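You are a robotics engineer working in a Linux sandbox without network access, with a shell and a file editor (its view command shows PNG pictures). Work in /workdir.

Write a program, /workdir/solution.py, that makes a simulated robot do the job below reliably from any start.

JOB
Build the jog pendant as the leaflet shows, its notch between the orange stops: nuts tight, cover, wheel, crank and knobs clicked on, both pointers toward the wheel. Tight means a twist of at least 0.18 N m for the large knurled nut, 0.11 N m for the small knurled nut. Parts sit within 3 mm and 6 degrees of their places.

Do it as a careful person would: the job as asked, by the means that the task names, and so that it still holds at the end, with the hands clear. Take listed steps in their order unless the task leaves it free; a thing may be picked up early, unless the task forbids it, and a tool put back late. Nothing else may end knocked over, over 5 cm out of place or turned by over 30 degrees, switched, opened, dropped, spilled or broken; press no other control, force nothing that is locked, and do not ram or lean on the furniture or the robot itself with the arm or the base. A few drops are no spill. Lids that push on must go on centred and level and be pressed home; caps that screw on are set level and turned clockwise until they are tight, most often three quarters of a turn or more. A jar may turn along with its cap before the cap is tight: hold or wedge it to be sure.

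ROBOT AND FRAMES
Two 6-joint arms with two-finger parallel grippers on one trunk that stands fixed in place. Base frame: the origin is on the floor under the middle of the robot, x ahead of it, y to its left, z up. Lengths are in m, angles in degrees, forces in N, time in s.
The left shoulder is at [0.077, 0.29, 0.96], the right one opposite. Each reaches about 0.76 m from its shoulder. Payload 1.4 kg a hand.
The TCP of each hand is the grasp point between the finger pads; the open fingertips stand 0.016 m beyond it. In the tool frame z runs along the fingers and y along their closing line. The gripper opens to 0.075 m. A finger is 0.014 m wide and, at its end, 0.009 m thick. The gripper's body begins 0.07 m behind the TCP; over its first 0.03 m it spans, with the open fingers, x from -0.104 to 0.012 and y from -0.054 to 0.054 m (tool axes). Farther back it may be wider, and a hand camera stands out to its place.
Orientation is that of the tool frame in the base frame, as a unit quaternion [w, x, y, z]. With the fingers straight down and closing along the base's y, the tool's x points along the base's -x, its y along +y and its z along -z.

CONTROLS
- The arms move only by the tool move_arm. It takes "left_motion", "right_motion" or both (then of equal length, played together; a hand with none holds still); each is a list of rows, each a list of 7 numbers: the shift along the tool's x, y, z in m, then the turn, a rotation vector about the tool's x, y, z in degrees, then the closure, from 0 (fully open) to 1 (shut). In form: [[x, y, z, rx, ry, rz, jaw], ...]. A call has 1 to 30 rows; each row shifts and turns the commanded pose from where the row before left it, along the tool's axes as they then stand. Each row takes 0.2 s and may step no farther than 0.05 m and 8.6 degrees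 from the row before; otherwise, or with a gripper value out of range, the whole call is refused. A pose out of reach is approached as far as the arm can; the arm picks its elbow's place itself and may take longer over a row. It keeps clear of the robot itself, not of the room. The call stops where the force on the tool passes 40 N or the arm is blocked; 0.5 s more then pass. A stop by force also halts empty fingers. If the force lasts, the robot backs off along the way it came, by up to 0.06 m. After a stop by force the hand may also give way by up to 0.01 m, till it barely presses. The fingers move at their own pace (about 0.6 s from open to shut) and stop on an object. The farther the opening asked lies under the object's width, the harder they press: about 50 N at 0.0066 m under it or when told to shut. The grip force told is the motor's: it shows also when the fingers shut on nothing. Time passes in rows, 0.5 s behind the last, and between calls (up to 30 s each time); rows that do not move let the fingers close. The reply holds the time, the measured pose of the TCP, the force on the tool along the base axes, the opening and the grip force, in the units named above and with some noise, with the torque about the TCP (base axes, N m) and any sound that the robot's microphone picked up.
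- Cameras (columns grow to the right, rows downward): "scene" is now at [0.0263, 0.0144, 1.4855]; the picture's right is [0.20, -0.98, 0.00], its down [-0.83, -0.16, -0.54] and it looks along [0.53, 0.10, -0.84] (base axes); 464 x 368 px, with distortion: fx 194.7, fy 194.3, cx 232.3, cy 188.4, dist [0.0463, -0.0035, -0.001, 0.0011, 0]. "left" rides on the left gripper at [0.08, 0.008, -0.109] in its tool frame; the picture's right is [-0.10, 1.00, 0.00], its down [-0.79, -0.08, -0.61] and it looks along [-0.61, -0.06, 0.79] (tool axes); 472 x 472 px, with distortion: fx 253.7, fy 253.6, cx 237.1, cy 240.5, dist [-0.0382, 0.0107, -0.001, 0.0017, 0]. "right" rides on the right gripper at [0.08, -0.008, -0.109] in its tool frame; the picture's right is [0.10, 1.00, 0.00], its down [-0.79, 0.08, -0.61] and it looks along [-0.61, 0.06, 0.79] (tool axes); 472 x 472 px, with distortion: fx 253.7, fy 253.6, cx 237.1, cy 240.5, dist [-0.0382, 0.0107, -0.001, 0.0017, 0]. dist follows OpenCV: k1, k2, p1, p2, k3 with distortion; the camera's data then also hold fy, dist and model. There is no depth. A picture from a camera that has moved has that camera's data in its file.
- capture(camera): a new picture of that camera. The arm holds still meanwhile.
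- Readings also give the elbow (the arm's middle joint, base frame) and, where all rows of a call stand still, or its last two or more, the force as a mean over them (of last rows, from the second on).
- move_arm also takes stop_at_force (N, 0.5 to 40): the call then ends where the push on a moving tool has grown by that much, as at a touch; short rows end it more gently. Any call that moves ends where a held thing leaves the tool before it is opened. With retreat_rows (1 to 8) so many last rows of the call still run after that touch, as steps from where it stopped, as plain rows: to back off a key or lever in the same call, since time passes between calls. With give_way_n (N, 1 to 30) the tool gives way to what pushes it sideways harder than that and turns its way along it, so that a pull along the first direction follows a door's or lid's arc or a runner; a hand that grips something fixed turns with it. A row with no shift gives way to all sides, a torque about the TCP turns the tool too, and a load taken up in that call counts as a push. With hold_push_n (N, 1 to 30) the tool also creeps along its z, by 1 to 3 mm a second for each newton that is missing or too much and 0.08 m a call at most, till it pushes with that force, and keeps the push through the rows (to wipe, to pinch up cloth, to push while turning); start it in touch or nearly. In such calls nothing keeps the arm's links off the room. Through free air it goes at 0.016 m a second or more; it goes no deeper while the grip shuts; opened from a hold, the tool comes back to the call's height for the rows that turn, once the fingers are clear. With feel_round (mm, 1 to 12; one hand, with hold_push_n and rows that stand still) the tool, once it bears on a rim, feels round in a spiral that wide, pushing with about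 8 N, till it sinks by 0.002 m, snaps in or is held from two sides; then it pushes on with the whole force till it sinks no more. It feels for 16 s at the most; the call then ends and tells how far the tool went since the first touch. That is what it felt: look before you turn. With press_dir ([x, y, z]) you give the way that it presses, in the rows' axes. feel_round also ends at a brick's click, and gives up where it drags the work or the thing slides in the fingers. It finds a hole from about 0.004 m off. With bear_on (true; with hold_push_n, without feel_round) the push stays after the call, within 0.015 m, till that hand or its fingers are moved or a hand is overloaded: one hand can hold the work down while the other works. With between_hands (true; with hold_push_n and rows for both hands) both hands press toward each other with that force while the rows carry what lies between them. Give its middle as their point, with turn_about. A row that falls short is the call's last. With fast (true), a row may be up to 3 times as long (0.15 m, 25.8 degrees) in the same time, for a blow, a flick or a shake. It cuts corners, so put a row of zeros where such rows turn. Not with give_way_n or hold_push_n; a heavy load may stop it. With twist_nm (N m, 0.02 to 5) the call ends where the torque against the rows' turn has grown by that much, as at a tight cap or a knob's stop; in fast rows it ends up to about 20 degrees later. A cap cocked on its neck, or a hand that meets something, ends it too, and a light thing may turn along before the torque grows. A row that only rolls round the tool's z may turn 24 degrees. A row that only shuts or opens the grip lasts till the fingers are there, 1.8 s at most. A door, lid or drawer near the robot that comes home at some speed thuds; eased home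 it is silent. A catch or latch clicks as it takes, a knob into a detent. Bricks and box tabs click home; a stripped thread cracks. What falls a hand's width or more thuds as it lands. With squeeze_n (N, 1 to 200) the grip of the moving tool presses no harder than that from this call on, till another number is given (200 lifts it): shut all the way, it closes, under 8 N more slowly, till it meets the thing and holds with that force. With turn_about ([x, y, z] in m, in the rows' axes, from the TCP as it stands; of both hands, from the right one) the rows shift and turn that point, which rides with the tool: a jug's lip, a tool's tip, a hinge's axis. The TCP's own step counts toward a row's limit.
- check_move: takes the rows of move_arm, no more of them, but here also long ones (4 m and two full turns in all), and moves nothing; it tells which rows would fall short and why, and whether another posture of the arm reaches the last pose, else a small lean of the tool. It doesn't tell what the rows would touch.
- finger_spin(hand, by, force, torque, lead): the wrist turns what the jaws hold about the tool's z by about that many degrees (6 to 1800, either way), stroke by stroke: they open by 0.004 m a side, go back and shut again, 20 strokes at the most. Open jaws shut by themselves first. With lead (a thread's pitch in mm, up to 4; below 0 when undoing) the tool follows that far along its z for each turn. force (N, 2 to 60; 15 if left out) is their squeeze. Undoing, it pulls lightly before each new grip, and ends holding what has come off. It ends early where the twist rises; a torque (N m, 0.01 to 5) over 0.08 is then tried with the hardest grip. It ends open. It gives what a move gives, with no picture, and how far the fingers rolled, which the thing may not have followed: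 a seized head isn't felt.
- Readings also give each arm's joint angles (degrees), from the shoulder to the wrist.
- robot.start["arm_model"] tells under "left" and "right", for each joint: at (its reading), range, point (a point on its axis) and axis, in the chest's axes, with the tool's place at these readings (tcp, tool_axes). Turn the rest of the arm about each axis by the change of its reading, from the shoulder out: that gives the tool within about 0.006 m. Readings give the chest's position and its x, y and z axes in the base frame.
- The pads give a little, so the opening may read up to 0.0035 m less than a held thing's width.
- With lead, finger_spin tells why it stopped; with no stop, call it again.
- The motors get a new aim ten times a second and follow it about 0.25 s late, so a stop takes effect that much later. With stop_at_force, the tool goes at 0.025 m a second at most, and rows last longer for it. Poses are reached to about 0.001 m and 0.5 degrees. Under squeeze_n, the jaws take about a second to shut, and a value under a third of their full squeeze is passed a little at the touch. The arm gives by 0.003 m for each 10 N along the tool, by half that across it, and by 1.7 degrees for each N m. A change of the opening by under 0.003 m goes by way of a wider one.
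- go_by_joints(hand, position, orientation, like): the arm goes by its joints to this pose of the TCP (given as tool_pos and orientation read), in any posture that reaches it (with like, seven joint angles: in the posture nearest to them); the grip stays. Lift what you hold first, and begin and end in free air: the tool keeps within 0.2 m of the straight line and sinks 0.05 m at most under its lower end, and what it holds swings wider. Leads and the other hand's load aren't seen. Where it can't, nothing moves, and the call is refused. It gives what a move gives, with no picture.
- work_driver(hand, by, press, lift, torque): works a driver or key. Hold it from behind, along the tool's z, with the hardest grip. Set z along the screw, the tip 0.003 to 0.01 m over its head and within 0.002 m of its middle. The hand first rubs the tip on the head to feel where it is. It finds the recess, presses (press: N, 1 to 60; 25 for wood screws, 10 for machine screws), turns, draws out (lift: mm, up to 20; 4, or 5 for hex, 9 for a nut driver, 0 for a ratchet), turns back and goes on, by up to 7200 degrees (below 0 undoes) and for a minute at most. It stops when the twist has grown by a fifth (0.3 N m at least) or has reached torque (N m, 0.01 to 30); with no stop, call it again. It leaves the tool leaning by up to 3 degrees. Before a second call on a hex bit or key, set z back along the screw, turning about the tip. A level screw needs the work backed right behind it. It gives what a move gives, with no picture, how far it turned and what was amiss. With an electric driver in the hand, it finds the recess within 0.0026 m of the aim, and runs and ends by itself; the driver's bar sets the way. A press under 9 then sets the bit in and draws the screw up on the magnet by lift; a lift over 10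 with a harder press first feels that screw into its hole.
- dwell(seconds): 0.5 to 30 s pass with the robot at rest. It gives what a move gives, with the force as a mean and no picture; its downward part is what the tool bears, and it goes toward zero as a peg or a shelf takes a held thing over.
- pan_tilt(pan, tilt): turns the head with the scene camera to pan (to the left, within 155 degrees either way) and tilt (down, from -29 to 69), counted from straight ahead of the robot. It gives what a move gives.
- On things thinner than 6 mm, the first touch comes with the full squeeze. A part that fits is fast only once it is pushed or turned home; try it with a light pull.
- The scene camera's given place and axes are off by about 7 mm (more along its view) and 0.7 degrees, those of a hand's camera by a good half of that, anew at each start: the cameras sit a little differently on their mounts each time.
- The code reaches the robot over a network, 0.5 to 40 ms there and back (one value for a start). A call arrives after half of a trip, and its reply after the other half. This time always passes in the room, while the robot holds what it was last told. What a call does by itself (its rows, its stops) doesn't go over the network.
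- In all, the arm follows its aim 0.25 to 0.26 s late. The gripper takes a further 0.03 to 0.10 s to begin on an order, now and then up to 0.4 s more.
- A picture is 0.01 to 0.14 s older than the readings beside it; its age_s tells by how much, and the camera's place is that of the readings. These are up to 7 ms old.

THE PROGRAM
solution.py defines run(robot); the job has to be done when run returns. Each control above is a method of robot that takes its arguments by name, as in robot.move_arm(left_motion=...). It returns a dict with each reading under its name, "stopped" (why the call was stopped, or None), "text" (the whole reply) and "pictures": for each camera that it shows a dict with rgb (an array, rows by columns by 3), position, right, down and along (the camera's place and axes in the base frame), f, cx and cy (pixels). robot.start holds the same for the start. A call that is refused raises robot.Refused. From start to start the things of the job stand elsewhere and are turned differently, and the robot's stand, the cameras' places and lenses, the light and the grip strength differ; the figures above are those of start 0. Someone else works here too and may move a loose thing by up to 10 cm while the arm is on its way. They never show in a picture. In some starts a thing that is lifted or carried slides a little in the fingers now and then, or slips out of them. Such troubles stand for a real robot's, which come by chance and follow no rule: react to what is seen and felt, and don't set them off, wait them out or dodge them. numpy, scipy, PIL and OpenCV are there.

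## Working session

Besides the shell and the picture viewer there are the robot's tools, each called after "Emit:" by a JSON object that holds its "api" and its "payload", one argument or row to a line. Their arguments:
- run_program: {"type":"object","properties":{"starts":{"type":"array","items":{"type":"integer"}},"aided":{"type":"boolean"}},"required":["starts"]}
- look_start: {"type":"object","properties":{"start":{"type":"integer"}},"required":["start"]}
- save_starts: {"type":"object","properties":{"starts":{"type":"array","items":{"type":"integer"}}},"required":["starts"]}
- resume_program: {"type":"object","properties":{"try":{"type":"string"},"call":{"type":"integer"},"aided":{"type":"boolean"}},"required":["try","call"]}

Start 0 reads:
time_s: 0.0
left_tool_pos: [0.3008, 0.1414, 0.9588]
left_orientation: [0.0, 0.001, 1.0, -0.003]
left_contact_force: [0.2, 0.5, 0.4]
left_wrist_torque: [0.02, 0.0, -0.01]
left_opening: 0.075
left_gripper_force: 0.0
left_joint angles: [28.9, 12.2, 0.0, 95.9, 71.8, 89.6, 28.9]
left_elbow: [0.1236, 0.2632, 1.2181]
right_tool_pos: [0.2593, -0.4689, 0.9577]
right_orientation: [0.0, 0.001, 1.0, -0.008]
right_contact_force: [-0.4, 0.7, -0.1]
right_wrist_torque: [0.03, 0.01, 0.02]
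right_opening: 0.0747
right_gripper_force: 0.0
right_joint angles: [-34.3, 4.8, 0.0, 104.6, 70.0, 90.7, -34.2]
right_elbow: [0.094, -0.3237, 1.2215]
chest position: [-0.0005, 0.0005, 0.9595]
chest axes: [[1.0, -0.0002, 0.0], [0.0002, 1.0, 0.0], [0.0, 0.0, 1.0]]
head pan, tilt: [11.3, 57.6]
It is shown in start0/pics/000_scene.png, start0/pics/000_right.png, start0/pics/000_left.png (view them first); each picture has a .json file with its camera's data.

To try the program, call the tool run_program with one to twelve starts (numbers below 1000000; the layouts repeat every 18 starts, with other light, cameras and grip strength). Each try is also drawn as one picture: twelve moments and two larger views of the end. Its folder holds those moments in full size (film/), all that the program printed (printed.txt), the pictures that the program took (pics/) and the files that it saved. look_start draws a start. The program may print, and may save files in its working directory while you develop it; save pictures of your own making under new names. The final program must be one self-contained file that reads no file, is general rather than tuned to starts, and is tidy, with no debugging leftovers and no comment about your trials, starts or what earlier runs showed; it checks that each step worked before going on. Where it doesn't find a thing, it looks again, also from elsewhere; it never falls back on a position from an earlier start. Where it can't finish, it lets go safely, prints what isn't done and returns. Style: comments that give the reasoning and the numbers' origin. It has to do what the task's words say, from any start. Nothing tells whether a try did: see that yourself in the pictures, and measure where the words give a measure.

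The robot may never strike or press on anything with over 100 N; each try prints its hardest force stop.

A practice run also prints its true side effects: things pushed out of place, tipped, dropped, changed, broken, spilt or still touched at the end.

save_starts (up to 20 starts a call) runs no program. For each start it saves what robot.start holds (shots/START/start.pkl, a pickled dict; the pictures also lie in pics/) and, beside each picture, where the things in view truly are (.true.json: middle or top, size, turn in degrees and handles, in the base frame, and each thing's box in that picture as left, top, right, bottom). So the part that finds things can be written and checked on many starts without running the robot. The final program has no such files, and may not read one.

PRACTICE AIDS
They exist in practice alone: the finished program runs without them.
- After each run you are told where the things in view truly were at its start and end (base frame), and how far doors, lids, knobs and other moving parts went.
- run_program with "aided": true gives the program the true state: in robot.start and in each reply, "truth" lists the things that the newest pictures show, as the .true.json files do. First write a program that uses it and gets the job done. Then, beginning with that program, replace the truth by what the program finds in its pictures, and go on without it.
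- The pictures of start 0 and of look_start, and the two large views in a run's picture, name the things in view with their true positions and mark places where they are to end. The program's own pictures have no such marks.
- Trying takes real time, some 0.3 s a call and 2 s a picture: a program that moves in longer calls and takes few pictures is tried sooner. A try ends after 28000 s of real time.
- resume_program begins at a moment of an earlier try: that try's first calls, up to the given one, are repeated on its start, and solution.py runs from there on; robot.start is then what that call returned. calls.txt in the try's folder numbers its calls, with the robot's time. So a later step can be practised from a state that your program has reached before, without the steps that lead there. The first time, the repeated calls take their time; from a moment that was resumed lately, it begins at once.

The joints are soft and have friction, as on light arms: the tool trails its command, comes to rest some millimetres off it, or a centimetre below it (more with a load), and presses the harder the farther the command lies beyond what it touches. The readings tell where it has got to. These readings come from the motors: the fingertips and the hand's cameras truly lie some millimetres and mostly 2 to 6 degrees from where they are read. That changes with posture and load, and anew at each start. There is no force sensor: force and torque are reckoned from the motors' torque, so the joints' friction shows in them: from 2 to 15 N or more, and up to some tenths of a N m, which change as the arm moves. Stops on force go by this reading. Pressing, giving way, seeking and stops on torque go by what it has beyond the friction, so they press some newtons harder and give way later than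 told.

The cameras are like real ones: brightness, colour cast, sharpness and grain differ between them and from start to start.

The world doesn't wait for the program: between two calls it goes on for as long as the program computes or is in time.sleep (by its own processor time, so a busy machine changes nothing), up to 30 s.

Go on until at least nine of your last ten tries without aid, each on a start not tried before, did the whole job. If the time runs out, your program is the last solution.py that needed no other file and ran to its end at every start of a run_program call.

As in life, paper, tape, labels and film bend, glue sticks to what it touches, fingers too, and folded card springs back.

```bash
cd /workdir; ls -laR . | head -50; cat start0/pics/*.json; nproc; free -g; python3 -c "import cv2, scipy, numpy; print(cv2.__version__, scipy.__version__, numpy.__version__)"; pip list 2>/dev/null
```

```text
.:
total 16
drwxr-xr-x  4 agent agent 4096 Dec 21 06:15 .
drwxr-xr-x 22 root  root  4096 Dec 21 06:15 ..
drwxr-xr-x  2 agent agent 4096 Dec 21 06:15 pics
drwxr-xr-x  3 agent agent 4096 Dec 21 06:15 start0

./pics:
total 8
drwxr-xr-x 2 agent agent 4096 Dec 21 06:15 .
drwxr-xr-x 4 agent agent 4096 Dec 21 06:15 ..

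./start0:
total 12
drwxr-xr-x 3 agent agent 4096 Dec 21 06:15 .
drwxr-xr-x 4 agent agent 4096 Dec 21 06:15 ..
drwxr-xr-x 2 agent agent 4096 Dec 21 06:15 pics

./start0/pics:
total 800
drwxr-xr-x 2 agent agent   4096 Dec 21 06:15 .
drwxr-xr-x 3 agent agent   4096 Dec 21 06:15 ..
-rw-r--r-- 1 agent agent    276 Jan  1  1970 000_left.json
-rw-r--r-- 1 agent agent 284761 Jan  1  1970 000_left.png
-rw-r--r-- 1 agent agent    276 Jan  1  1970 000_right.json
-rw-r--r-- 1 agent agent 279960 Jan  1  1970 000_right.png
-rw-r--r-- 1 agent agent    274 Jan  1  1970 000_scene.json
-rw-r--r-- 1 agent agent 228969 Jan  1  1970 000_scene.png
{"position": [0.2235, 0.149, 1.0685], "right": [0.0978, 0.9952, -0.0063], "down": [0.7882, -0.0737, 0.611], "along": [0.6076, -0.0647, -0.7916], "f": 253.7, "cx": 237.1, "cy": 240.5, "fy": 253.6, "dist": [-0.0382, 0.0107, -0.001, 0.0017, 0], "model": "radial", "age_s": 0.017}{"position": [0.1789, -0.4745, 1.0679], "right": [-0.0968, 0.9951, -0.0174], "down": [0.785, 0.087, 0.6133], "along": [0.6118, 0.0457, -0.7897], "f": 253.7, "cx": 237.1, "cy": 240.5, "fy": 253.6, "dist": [-0.0382, 0.0107, -0.001, 0.0017, 0], "model": "radial", "age_s": 0.026}{"position": [0.0263, 0.0144, 1.4855], "right": [0.1951, -0.9808, 0.0], "down": [-0.8278, -0.1647, -0.5363], "along": [0.526, 0.1047, -0.844], "f": 194.7, "cx": 232.3, "cy": 188.4, "fy": 194.3, "dist": [0.0463, -0.0035, -0.001, 0.0011, 0], "model": "radial", "age_s": 0.044}2
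               total        used        free      shared  buff/cache   available
Mem:               3           0           3           0           0           3
Swap:              0           0           0
4.12.0 1.16.1 2.3.5
```

View /workdir/start0/pics/000_scene.png

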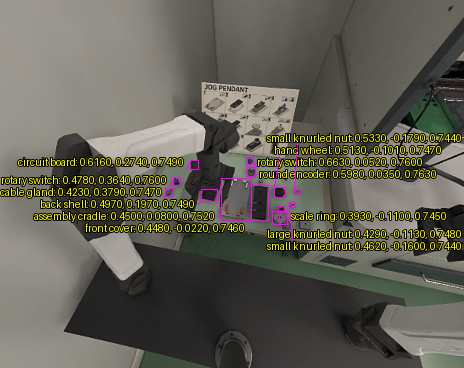

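View /workdir/start0/pics/000_right.png

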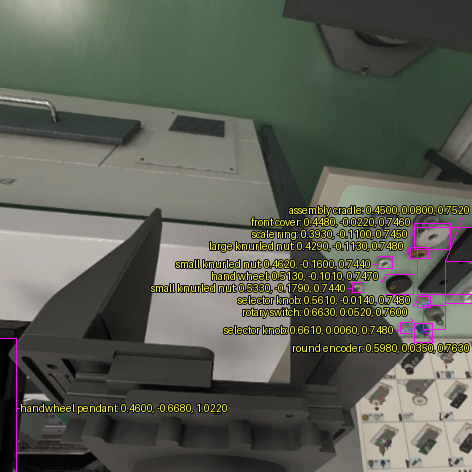

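View /workdir/start0/pics/000_left.png

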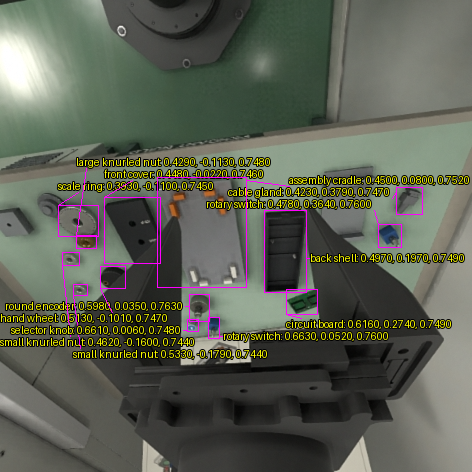

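Emit:
{"api": "save_starts", "payload": {
  "starts": [0,1,2,3,4,5,6,7,8,9,10,11,12,13,14,15,16,17]
}}

```text
shots/0: start.pkl, pics/000_scene.true.json, pics/000_right.true.json, pics/000_left.true.json
shots/1: start.pkl, pics/000_scene.true.json, pics/000_right.true.json, pics/000_left.true.json
shots/2: start.pkl, pics/000_scene.true.json, pics/000_right.true.json, pics/000_left.true.json
shots/3: start.pkl, pics/000_scene.true.json, pics/000_right.true.json, pics/000_left.true.json
shots/4: start.pkl, pics/000_scene.true.json, pics/000_right.true.json, pics/000_left.true.json
shots/5: start.pkl, pics/000_scene.true.json, pics/000_right.true.json, pics/000_left.true.json
shots/6: start.pkl, pics/000_scene.true.json, pics/000_right.true.json, pics/000_left.true.json
shots/7: start.pkl, pics/000_scene.true.json, pics/000_right.true.json, pics/000_left.true.json
shots/8: start.pkl, pics/000_scene.true.json, pics/000_right.true.json, pics/000_left.true.json
shots/9: start.pkl, pics/000_scene.true.json, pics/000_right.true.json, pics/000_left.true.json
shots/10: start.pkl, pics/000_scene.true.json, pics/000_right.true.json, pics/000_left.true.json
shots/11: start.pkl, pics/000_scene.true.json, pics/000_right.true.json, pics/000_left.true.json
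shots/12: start.pkl, pics/000_scene.true.json, pics/000_right.true.json, pics/000_left.true.json
shots/13: start.pkl, pics/000_scene.true.json, pics/000_right.true.json, pics/000_left.true.json
shots/14: start.pkl, pics/000_scene.true.json, pics/000_right.true.json, pics/000_left.true.json
shots/15: start.pkl, pics/000_scene.true.json, pics/000_right.true.json, pics/000_left.true.json
shots/16: start.pkl, pics/000_scene.true.json, pics/000_right.true.json, pics/000_left.true.json
shots/17: start.pkl, pics/000_scene.true.json, pics/000_right.true.json, pics/000_left.true.json
```

Emit:
{"api": "look_start", "payload": {
  "start": 1
}}

```text
time_s: 0.0
left_tool_pos: [0.3195, 0.0898, 0.9589]
left_orientation: [-0.001, 0.002, 1.0, -0.003]
left_contact_force: [-0.7, -0.1, -0.1]
left_wrist_torque: [-0.03, 0.01, 0.0]
left_opening: 0.0751
left_gripper_force: 0.0
left_joint angles: [34.5, 21.8, 0.0, 83.3, 74.8, 89.6, 34.4]
left_elbow: [0.1589, 0.2295, 1.2072]
right_tool_pos: [0.2874, -0.1686, 1.0063]
right_orientation: [-0.001, 0.0, 1.0, 0.003]
right_contact_force: [0.0, -0.9, -1.1]
right_wrist_torque: [0.0, 0.03, 0.01]
right_opening: 0.0748
right_gripper_force: 0.1
right_joint angles: [25.7, 6.7, 0.0, 91.2, 82.1, 89.7, 25.6]
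right_elbow: [0.1073, -0.2783, 1.2239]
chest position: [0.0005, 0.0003, 0.9602]
chest axes: [[1.0, -0.0002, 0.0], [0.0002, 1.0, 0.0], [0.0, 0.0, 1.0]]
head pan, tilt: [2.0, 58.3]
pictures: runs/002_start1/pics/000_scene.png, runs/002_start1/pics/000_right.png, runs/002_start1/pics/000_left.png
```

```bash
cd /workdir; ls -R shots/0 runs; cat shots/0/pics/*.true.json; python3 -c "
import pickle
d=pickle.load(open('shots/0/start.pkl','rb'))
for k,v in d.items():
    if k=='pictures':
        for c,p in v.items(): print(c,{a:(b if a!='rgb' else b.shape) for a,b in p.items()})
    else: print(k,repr(v))
"
```

```text
runs:
002_start1

runs/002_start1:
pics

runs/002_start1/pics:
000_left.json
000_left.png
000_right.json
000_right.png
000_scene.json
000_scene.png

shots/0:
pics
start.pkl

shots/0/pics:
000_left.json
000_left.png
000_left.true.json
000_right.json
000_right.png
000_right.true.json
000_scene.json
000_scene.png
000_scene.true.json
{"time_s": 0.0, "things": [{"name": "back shell", "centre": [0.497, 0.197, 0.749], "size": [0.058, 0.156, 0.018], "yaw": -94.0, "tilt": 0, "foot_top_z": [0.74, 0.758], "box": [264, 210, 306, 292]}, {"name": "circuit board", "centre": [0.616, 0.274, 0.749], "size": [0.049, 0.132, 0.018], "yaw": 23.0, "tilt": 0, "foot_top_z": [0.74, 0.757], "box": [286, 289, 317, 314]}, {"name": "round encoder", "centre": [0.598, 0.035, 0.763], "size": [0.036, 0.035, 0.046], "yaw": -24.0, "tilt": 0, "foot_top_z": [0.74, 0.786], "box": [189, 294, 209, 321]}, {"name": "rotary switch", "centre": [0.663, 0.052, 0.76], "size": [0.02, 0.02, 0.04], "yaw": -23.0, "tilt": 0, "foot_top_z": [0.74, 0.78], "box": [208, 317, 219, 338]}, {"name": "rotary switch", "centre": [0.478, 0.364, 0.76], "size": [0.02, 0.02, 0.04], "yaw": -60.0, "tilt": 0, "foot_top_z": [0.74,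 0.78], "box": [378, 224, 401, 247]}, {"name": "cable gland", "centre": [0.423, 0.379, 0.747], "size": [0.019, 0.036, 0.014], "yaw": 69.0, "tilt": 0, "foot_top_z": [0.74, 0.753], "box": [396, 187, 422, 214]}, {"name": "scale ring", "centre": [0.393, -0.11, 0.745], "size": [0.055, 0.055, 0.006], "yaw": -97.0, "tilt": 5, "foot_top_z": [0.739, 0.752], "box": [58, 205, 98, 236]}, {"name": "front cover", "centre": [0.448, -0.022, 0.746], "size": [0.058, 0.156, 0.013], "yaw": -87.0, "tilt": 0, "foot_top_z": [0.74, 0.753], "box": [104, 197, 160, 263]}, {"name": "large knurled nut", "centre": [0.429, -0.113, 0.748], "size": [0.027, 0.025, 0.008], "yaw": 62.0, "tilt": 19, "foot_top_z": [0.738, 0.757], "box": [76, 235, 96, 248]}, {"name": "hand wheel", "centre": [0.513, -0.101, 0.747], "size": [0.046, 0.046, 0.014], "yaw": -82.0, "tilt": 0, "foot_top_z": [0.74, 0.754], "box": [100, 266, 125, 288]}, {"name": "small knurled nut", "centre": [0.462, -0.16, 0.744], "size": [0.024, 0.022, 0.008], "yaw": -20.0, "tilt": 0, "foot_top_z": [0.74, 0.748], "box": [62, 252, 79, 265]}, {"name": "small knurled nut", "centre": [0.533, -0.179, 0.744], "size": [0.024, 0.022, 0.008], "yaw": -121.0, "tilt": 0, "foot_top_z": [0.74, 0.748], "box": [73, 284, 87, 295]}, {"name": "selector knob", "centre": [0.561, -0.014, 0.748], "size": [0.021, 0.02, 0.016], "yaw": -85.0, "tilt": 0, "foot_top_z": [0.74, 0.755]}, {"name": "selector knob", "centre": [0.661, 0.006, 0.748], "size": [0.021, 0.02, 0.016], "yaw": -90.0, "tilt": 0, "foot_top_z": [0.74, 0.755], "box": [187, 319, 198, 331]}, {"name": "assembly cradle", "centre": [0.45, 0.08, 0.752], "size": [0.1, 0.19, 0.023], "yaw": -90.0, "tilt": 0, "foot_top_z": [0.74, 0.763], "box": [157, 177, 246, 287]}, {"name": "handwheel pendant", "centre": [0.46, -0.668, 1.022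], "size": [0.073, 0.201, 0.03], "yaw": -94.0, "tilt": 45, "foot_top_z": [0.939, 1.105]}]}{"time_s": 0.0, "things": [{"name": "back shell", "centre": [0.497, 0.197, 0.749], "size": [0.058, 0.156, 0.018], "yaw": -94.0, "tilt": 0, "foot_top_z": [0.74, 0.758]}, {"name": "circuit board", "centre": [0.616, 0.274, 0.749], "size": [0.049, 0.132, 0.018], "yaw": 23.0, "tilt": 0, "foot_top_z": [0.74, 0.757]}, {"name": "round encoder", "centre": [0.598, 0.035, 0.763], "size": [0.036, 0.035, 0.046], "yaw": -24.0, "tilt": 0, "foot_top_z": [0.74, 0.786], "box": [423, 305, 445, 329]}, {"name": "rotary switch", "centre": [0.663, 0.052, 0.76], "size": [0.02, 0.02, 0.04], "yaw": -23.0, "tilt": 0, "foot_top_z": [0.74, 0.78], "box": [414, 323, 432, 342]}, {"name": "rotary switch", "centre": [0.478, 0.364, 0.76], "size": [0.02, 0.02, 0.04], "yaw": -60.0, "tilt": 0, "foot_top_z": [0.74, 0.78]}, {"name": "cable gland", "centre": [0.423, 0.379, 0.747], "size": [0.019, 0.036, 0.014], "yaw": 69.0, "tilt": 0, "foot_top_z": [0.74, 0.753]}, {"name": "scale ring", "centre": [0.393, -0.11, 0.745], "size": [0.055, 0.055, 0.006], "yaw": -97.0, "tilt": 5, "foot_top_z": [0.739, 0.752], "box": [414, 223, 450, 249]}, {"name": "front cover", "centre": [0.448, -0.022, 0.746], "size": [0.058, 0.156, 0.013], "yaw": -87.0, "tilt": 0, "foot_top_z": [0.74, 0.753], "box": [417, 227, 482, 294]}, {"name": "large knurled nut", "centre": [0.429, -0.113, 0.748], "size": [0.027, 0.025, 0.008], "yaw": 62.0, "tilt": 19, "foot_top_z": [0.738, 0.757], "box": [410, 247, 428, 258]}, {"name": "hand wheel", "centre": [0.513, -0.101, 0.747], "size": [0.046, 0.046, 0.014], "yaw": -82.0, "tilt": 0, "foot_top_z": [0.74, 0.754], "box": [385, 274, 413, 294]}, {"name": "small knurled nut", "centre": [0.462, -0.16, 0.744], "size": [0.024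, 0.022, 0.008], "yaw": -20.0, "tilt": 0, "foot_top_z": [0.74, 0.748], "box": [377, 256, 392, 268]}, {"name": "small knurled nut", "centre": [0.533, -0.179, 0.744], "size": [0.024, 0.022, 0.008], "yaw": -121.0, "tilt": 0, "foot_top_z": [0.74, 0.748], "box": [352, 282, 363, 292]}, {"name": "selector knob", "centre": [0.561, -0.014, 0.748], "size": [0.021, 0.02, 0.016], "yaw": -85.0, "tilt": 0, "foot_top_z": [0.74, 0.755], "box": [417, 296, 430, 307]}, {"name": "selector knob", "centre": [0.661, 0.006, 0.748], "size": [0.021, 0.02, 0.016], "yaw": -90.0, "tilt": 0, "foot_top_z": [0.74, 0.755], "box": [400, 322, 411, 333]}, {"name": "assembly cradle", "centre": [0.45, 0.08, 0.752], "size": [0.1, 0.19, 0.023], "yaw": -90.0, "tilt": 0, "foot_top_z": [0.74, 0.763], "box": [445, 261, 482, 303]}, {"name": "handwheel pendant", "centre": [0.46, -0.668, 1.022], "size": [0.073, 0.201, 0.03], "yaw": -94.0, "tilt": 45, "foot_top_z": [0.939, 1.105], "box": [-5, 338, 16, 476]}]}{"time_s": 0.0, "things": [{"name": "back shell", "centre": [0.497, 0.197, 0.749], "size": [0.058, 0.156, 0.018], "yaw": -94.0, "tilt": 0, "foot_top_z": [0.74, 0.758], "box": [201, 189, 217, 201]}, {"name": "circuit board", "centre": [0.616, 0.274, 0.749], "size": [0.049, 0.132, 0.018], "yaw": 23.0, "tilt": 0, "foot_top_z": [0.74, 0.757], "box": [190, 160, 198, 169]}, {"name": "round encoder", "centre": [0.598, 0.035, 0.763], "size": [0.036, 0.035, 0.046], "yaw": -24.0, "tilt": 0, "foot_top_z": [0.74, 0.786], "box": [247, 167, 255, 176]}, {"name": "rotary switch", "centre": [0.663, 0.052, 0.76], "size": [0.02, 0.02, 0.04], "yaw": -23.0, "tilt": 0, "foot_top_z": [0.74, 0.78], "box": [247, 157, 253, 164]}, {"name": "rotary switch", "centre": [0.478, 0.364, 0.76], "size": [0.02, 0.02, 0.04], "yaw": -60.0, "tilt": 0,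 "foot_top_z": [0.74, 0.78], "box": [173, 177, 180, 185]}, {"name": "cable gland", "centre": [0.423, 0.379, 0.747], "size": [0.019, 0.036, 0.014], "yaw": 69.0, "tilt": 0, "foot_top_z": [0.74, 0.753], "box": [165, 188, 173, 196]}, {"name": "scale ring", "centre": [0.393, -0.11, 0.745], "size": [0.055, 0.055, 0.006], "yaw": -97.0, "tilt": 5, "foot_top_z": [0.739, 0.752], "box": [272, 211, 287, 224]}, {"name": "front cover", "centre": [0.448, -0.022, 0.746], "size": [0.058, 0.156, 0.013], "yaw": -87.0, "tilt": 0, "foot_top_z": [0.74, 0.753], "box": [251, 185, 268, 220]}, {"name": "large knurled nut", "centre": [0.429, -0.113, 0.748], "size": [0.027, 0.025, 0.008], "yaw": 62.0, "tilt": 19, "foot_top_z": [0.738, 0.757], "box": [278, 206, 284, 212]}, {"name": "hand wheel", "centre": [0.513, -0.101, 0.747], "size": [0.046, 0.046, 0.014], "yaw": -82.0, "tilt": 0, "foot_top_z": [0.74, 0.754], "box": [274, 187, 285, 197]}, {"name": "small knurled nut", "centre": [0.462, -0.16, 0.744], "size": [0.024, 0.022, 0.008], "yaw": -20.0, "tilt": 0, "foot_top_z": [0.74, 0.748], "box": [289, 202, 295, 207]}, {"name": "small knurled nut", "centre": [0.533, -0.179, 0.744], "size": [0.024, 0.022, 0.008], "yaw": -121.0, "tilt": 0, "foot_top_z": [0.74, 0.748], "box": [294, 189, 300, 194]}, {"name": "selector knob", "centre": [0.561, -0.014, 0.748], "size": [0.021, 0.02, 0.016], "yaw": -85.0, "tilt": 0, "foot_top_z": [0.74, 0.755]}, {"name": "selector knob", "centre": [0.661, 0.006, 0.748], "size": [0.021, 0.02, 0.016], "yaw": -90.0, "tilt": 0, "foot_top_z": [0.74, 0.755]}, {"name": "assembly cradle", "centre": [0.45, 0.08, 0.752], "size": [0.1, 0.19, 0.023], "yaw": -90.0, "tilt": 0, "foot_top_z": [0.74, 0.763], "box": [221, 178, 251, 220]}, {"name": "handwheel pendant", "centre": [0.46, -0.668, 1.022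], "size": [0.073, 0.201, 0.03], "yaw": -94.0, "tilt": 45, "foot_top_z": [0.939, 1.105]}]}stopped None
text 'time_s: 0.0\nleft_tool_pos: [0.3008, 0.1414, 0.9588]\nleft_orientation: [0.0, 0.001, 1.0, -0.003]\nleft_contact_force: [0.2, 0.5, 0.4]\nleft_wrist_torque: [0.02, 0.0, -0.01]\nleft_opening: 0.075\nleft_gripper_force: 0.0\nleft_joint angles: [28.9, 12.2, 0.0, 95.9, 71.8, 89.6, 28.9]\nleft_elbow: [0.1236, 0.2632, 1.2181]\nright_tool_pos: [0.2593, -0.4689, 0.9577]\nright_orientation: [0.0, 0.001, 1.0, -0.008]\nright_contact_force: [-0.4, 0.7, -0.1]\nright_wrist_torque: [0.03, 0.01, 0.02]\nright_opening: 0.0747\nright_gripper_force: 0.0\nright_joint angles: [-34.3, 4.8, 0.0, 104.6, 70.0, 90.7, -34.2]\nright_elbow: [0.094, -0.3237, 1.2215]\nchest position: [-0.0005, 0.0005, 0.9595]\nchest axes: [[1.0, -0.0002, 0.0], [0.0002, 1.0, 0.0], [0.0, 0.0, 1.0]]\nhead pan, tilt: [11.3, 57.6]'
time_s 0.0
left_tool_pos [0.3008, 0.1414, 0.9588]
left_orientation [0.0, 0.001, 1.0, -0.003]
left_contact_force [0.2, 0.5, 0.4]
left_wrist_torque [0.02, 0.0, -0.01]
left_opening 0.075
left_gripper_force 0.0
left_joint angles [28.9, 12.2, 0.0, 95.9, 71.8, 89.6, 28.9]
left_elbow [0.1236, 0.2632, 1.2181]
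right_tool_pos [0.2593, -0.4689, 0.9577]
right_orientation [0.0, 0.001, 1.0, -0.008]
right_contact_force [-0.4, 0.7, -0.1]
right_wrist_torque [0.03, 0.01, 0.02]
right_opening 0.0747
right_gripper_force 0.0
right_joint angles [-34.3, 4.8, 0.0, 104.6, 70.0, 90.7, -34.2]
right_elbow [0.094, -0.3237, 1.2215]
chest position [-0.0005, 0.0005, 0.9595]
chest axes [[1.0, -0.0002, 0.0], [0.0002, 1.0, 0.0], [0.0, 0.0, 1.0]]
head pan, tilt [11.3, 57.6]
scene {'position': array([0.0263, 0.0144, 1.4855]), 'right': array([ 0.1951, -0.9808,  0.    ]), 'down': array([-0.8278, -0.1647, -0.5363]), 'along': array([ 0.526 ,  0.1047, -0.844 ]), 'f': 194.7, 'cx': 232.3, 'cy': 188.4, 'fy': 194.3, 'dist': array([ 0.0463, -0.0035, -0.001 ,  0.0011,  0.    ]), 'model': 'radial', 'age_s': 0.044, 'rgb': (368, 464, 3)}
right {'position': array([ 0.1789, -0.4745,  1.0679]), 'right': array([-0.0968,  0.9951, -0.0174]), 'down': array([0.785 , 0.087 , 0.6133]), 'along': array([ 0.6118,  0.0457, -0.7897]), 'f': 253.7, 'cx': 237.1, 'cy': 240.5, 'fy': 253.6, 'dist': array([-0.0382,  0.0107, -0.001 ,  0.0017,  0.    ]), 'model': 'radial', 'age_s': 0.026, 'rgb': (472, 472, 3)}
left {'position': array([0.2235, 0.149 , 1.0685]), 'right': array([ 0.0978,  0.9952, -0.0063]), 'down': array([ 0.7882, -0.0737,  0.611 ]), 'along': array([ 0.6076, -0.0647, -0.7916]), 'f': 253.7, 'cx': 237.1, 'cy': 240.5, 'fy': 253.6, 'dist': array([-0.0382,  0.0107, -0.001 ,  0.0017,  0.    ]), 'model': 'radial', 'age_s': 0.017, 'rgb': (472, 472, 3)}
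```

View /workdir/runs/002_start1/pics/000_scene.png

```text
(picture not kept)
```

```bash
cd /workdir; mkdir -p v; python3 -c "
import pickle,cv2,numpy as np
d=pickle.load(open('shots/0/start.pkl','rb'))
print(d.keys())
im=d['pictures']['scene']['rgb'][70:240,150:330]
cv2.imwrite('v/a.png',cv2.resize(im[...,::-1],None,fx=6,fy=6,interpolation=cv2.INTER_CUBIC))
im=d['pictures']['left']['rgb'][130:370]
cv2.imwrite('v/b.png',cv2.resize(im[...,::-1],None,fx=3,fy=3,interpolation=cv2.INTER_CUBIC))
import json
for s in range(18):
    T={}
    for c in ['scene','left','right']:
        for t in json.load(open(f'shots/{s}/pics/000_{c}.true.json'))['things']:
            T[(t['name'],tuple(t['centre']))]=t
    print('start',s)
    for k,t in T.items(): print('   ',t['name'],t['centre'],t['yaw'],t['tilt'],t['foot_top_z'], {a:b for a,b in t.items() if a not in ('name','centre','yaw','tilt','foot_top_z','size','box')} or '')
"
```

```text
dict_keys(['stopped', 'text', 'time_s', 'left_tool_pos', 'left_orientation', 'left_contact_force', 'left_wrist_torque', 'left_opening', 'left_gripper_force', 'left_joint angles', 'left_elbow', 'right_tool_pos', 'right_orientation', 'right_contact_force', 'right_wrist_torque', 'right_opening', 'right_gripper_force', 'right_joint angles', 'right_elbow', 'chest position', 'chest axes', 'head pan, tilt', 'pictures'])
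start 0
    back shell [0.497, 0.197, 0.749] -94.0 0 [0.74, 0.758] 
    circuit board [0.616, 0.274, 0.749] 23.0 0 [0.74, 0.757] 
    round encoder [0.598, 0.035, 0.763] -24.0 0 [0.74, 0.786] 
    rotary switch [0.663, 0.052, 0.76] -23.0 0 [0.74, 0.78] 
    rotary switch [0.478, 0.364, 0.76] -60.0 0 [0.74, 0.78] 
    cable gland [0.423, 0.379, 0.747] 69.0 0 [0.74, 0.753] 
    scale ring [0.393, -0.11, 0.745] -97.0 5 [0.739, 0.752] 
    front cover [0.448, -0.022, 0.746] -87.0 0 [0.74, 0.753] 
    large knurled nut [0.429, -0.113, 0.748] 62.0 19 [0.738, 0.757] 
    hand wheel [0.513, -0.101, 0.747] -82.0 0 [0.74, 0.754] 
    small knurled nut [0.462, -0.16, 0.744] -20.0 0 [0.74, 0.748] 
    small knurled nut [0.533, -0.179, 0.744] -121.0 0 [0.74, 0.748] 
    selector knob [0.561, -0.014, 0.748] -85.0 0 [0.74, 0.755] 
    selector knob [0.661, 0.006, 0.748] -90.0 0 [0.74, 0.755] 
    assembly cradle [0.45, 0.08, 0.752] -90.0 0 [0.74, 0.763] 
    handwheel pendant [0.46, -0.668, 1.022] -94.0 45 [0.939, 1.105] 
start 1
    back shell [0.447, 0.16, 0.749] -92.0 0 [0.74, 0.758] 
    circuit board [0.407, 0.379, 0.749] -96.0 0 [0.74, 0.757] 
    round encoder [0.577, 0.355, 0.763] 45.0 0 [0.74, 0.786] 
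    rotary switch [0.516, 0.251, 0.76] -25.0 0 [0.74, 0.78] 
    rotary switch [0.615, 0.25, 0.76] 113.0 0 [0.74, 0.78] 
    cable gland [0.586, 0.181, 0.747] 9.0 0 [0.74, 0.753] 
    scale ring [0.377, -0.298, 0.75] -162.0 16 [0.739, 0.762] 
    front cover [0.419, -0.071, 0.746] -89.0 0 [0.74, 0.753] 
    large knurled nut [0.534, -0.072, 0.744] 126.0 0 [0.74, 0.748] 
    hand wheel [0.544, -0.162, 0.747] -93.0 0 [0.74, 0.754] 
    crank handle [0.438, -0.229, 0.753] -153.0 0 [0.74, 0.767] 
    small knurled nut [0.48, -0.251, 0.744] -54.0 0 [0.74, 0.748] 
    small knurled nut [0.437, -0.143, 0.744] 173.0 0 [0.74, 0.748] 
    selector knob [0.595, -0.041, 0.748] -173.0 0 [0.74, 0.755] 
    selector knob [0.485, -0.147, 0.748] 54.0 0 [0.74, 0.755] 
    assembly cradle [0.45, 0.03, 0.752] -90.0 0 [0.74, 0.763] 
start 2
    back shell [0.464, 0.484, 0.749] -85.0 0 [0.74, 0.758] 
    circuit board [0.567, 0.36, 0.749] 3.0 0 [0.74, 0.757] 
    round encoder [0.474, 0.24, 0.763] 128.0 0 [0.74, 0.786] 
    rotary switch [0.451, 0.411, 0.76] 67.0 0 [0.74, 0.78] 
    rotary switch [0.59, 0.098, 0.76] -68.0 0 [0.74, 0.78] 
    cable gland [0.299, 0.213, 0.747] 88.0 0 [0.74, 0.753] 
    scale ring [0.338, -0.198, 0.754] -50.0 25 [0.738, 0.77] 
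    front cover [0.383, 0.008, 0.746] -90.0 0 [0.74, 0.753] 
    large knurled nut [0.388, -0.108, 0.744] -119.0 0 [0.74, 0.748] 
    hand wheel [0.534, -0.089, 0.747] -91.0 0 [0.74, 0.754] 
    crank handle [0.274, 0.098, 0.753] 39.0 0 [0.74, 0.767] 
    small knurled nut [0.447, -0.112, 0.744] -103.0 0 [0.74, 0.748] 
    small knurled nut [0.418, -0.051, 0.744] -84.0 0 [0.74, 0.748] 
    selector knob [0.532, 0.062, 0.748] -129.0 0 [0.74, 0.755] 
    selector knob [0.589, -0.016, 0.748] -77.0 0 [0.74, 0.755] 
    board rest [0.375, 0.34, 0.748] -90.0 0 [0.74, 0.756] 
start 3
    back shell [0.511, 0.278, 0.749] -91.0 0 [0.74, 0.758] 
    circuit board [0.446, 0.39, 0.765] -117.0 0 [0.756, 0.773] 
    round encoder [0.667, 0.41, 0.763] -123.0 0 [0.74, 0.786] 
    rotary switch [0.442, 0.53, 0.76] 92.0 0 [0.74, 0.78] 
    rotary switch [0.584, 0.444, 0.76] -179.0 0 [0.74, 0.78] 
    cable gland [0.583, 0.156, 0.747] -3.0 0 [0.74, 0.753] 
    scale ring [0.354, -0.17, 0.743] 130.0 0 [0.74, 0.746] 
    front cover [0.415, 0.084, 0.746] -90.0 0 [0.74, 0.753] 
    large knurled nut [0.461, -0.061, 0.744] -79.0 0 [0.74, 0.748] 
    hand wheel [0.533, -0.012, 0.747] -117.0 0 [0.74, 0.754] 
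    small knurled nut [0.428, -0.111, 0.744] -84.0 0 [0.74, 0.748] 
    small knurled nut [0.532, -0.107, 0.744] 138.0 0 [0.74, 0.748] 
    selector knob [0.536, 0.084, 0.748] -82.0 0 [0.74, 0.755] 
    selector knob [0.577, 0.045, 0.748] -94.0 0 [0.74, 0.755] Traceback (most recent call last):
  File "<string>", line 16, in <module>
    for k,t in T.items(): print('   ',t['name'],t['centre'],t['yaw'],t['tilt'],t['foot_top_z'], {a:b for a,b in t.items() if a not in ('name','centre','yaw','tilt','foot_top_z','size','box')} or '')
                                                            ~^^^^^^^
KeyError: 'yaw'
```

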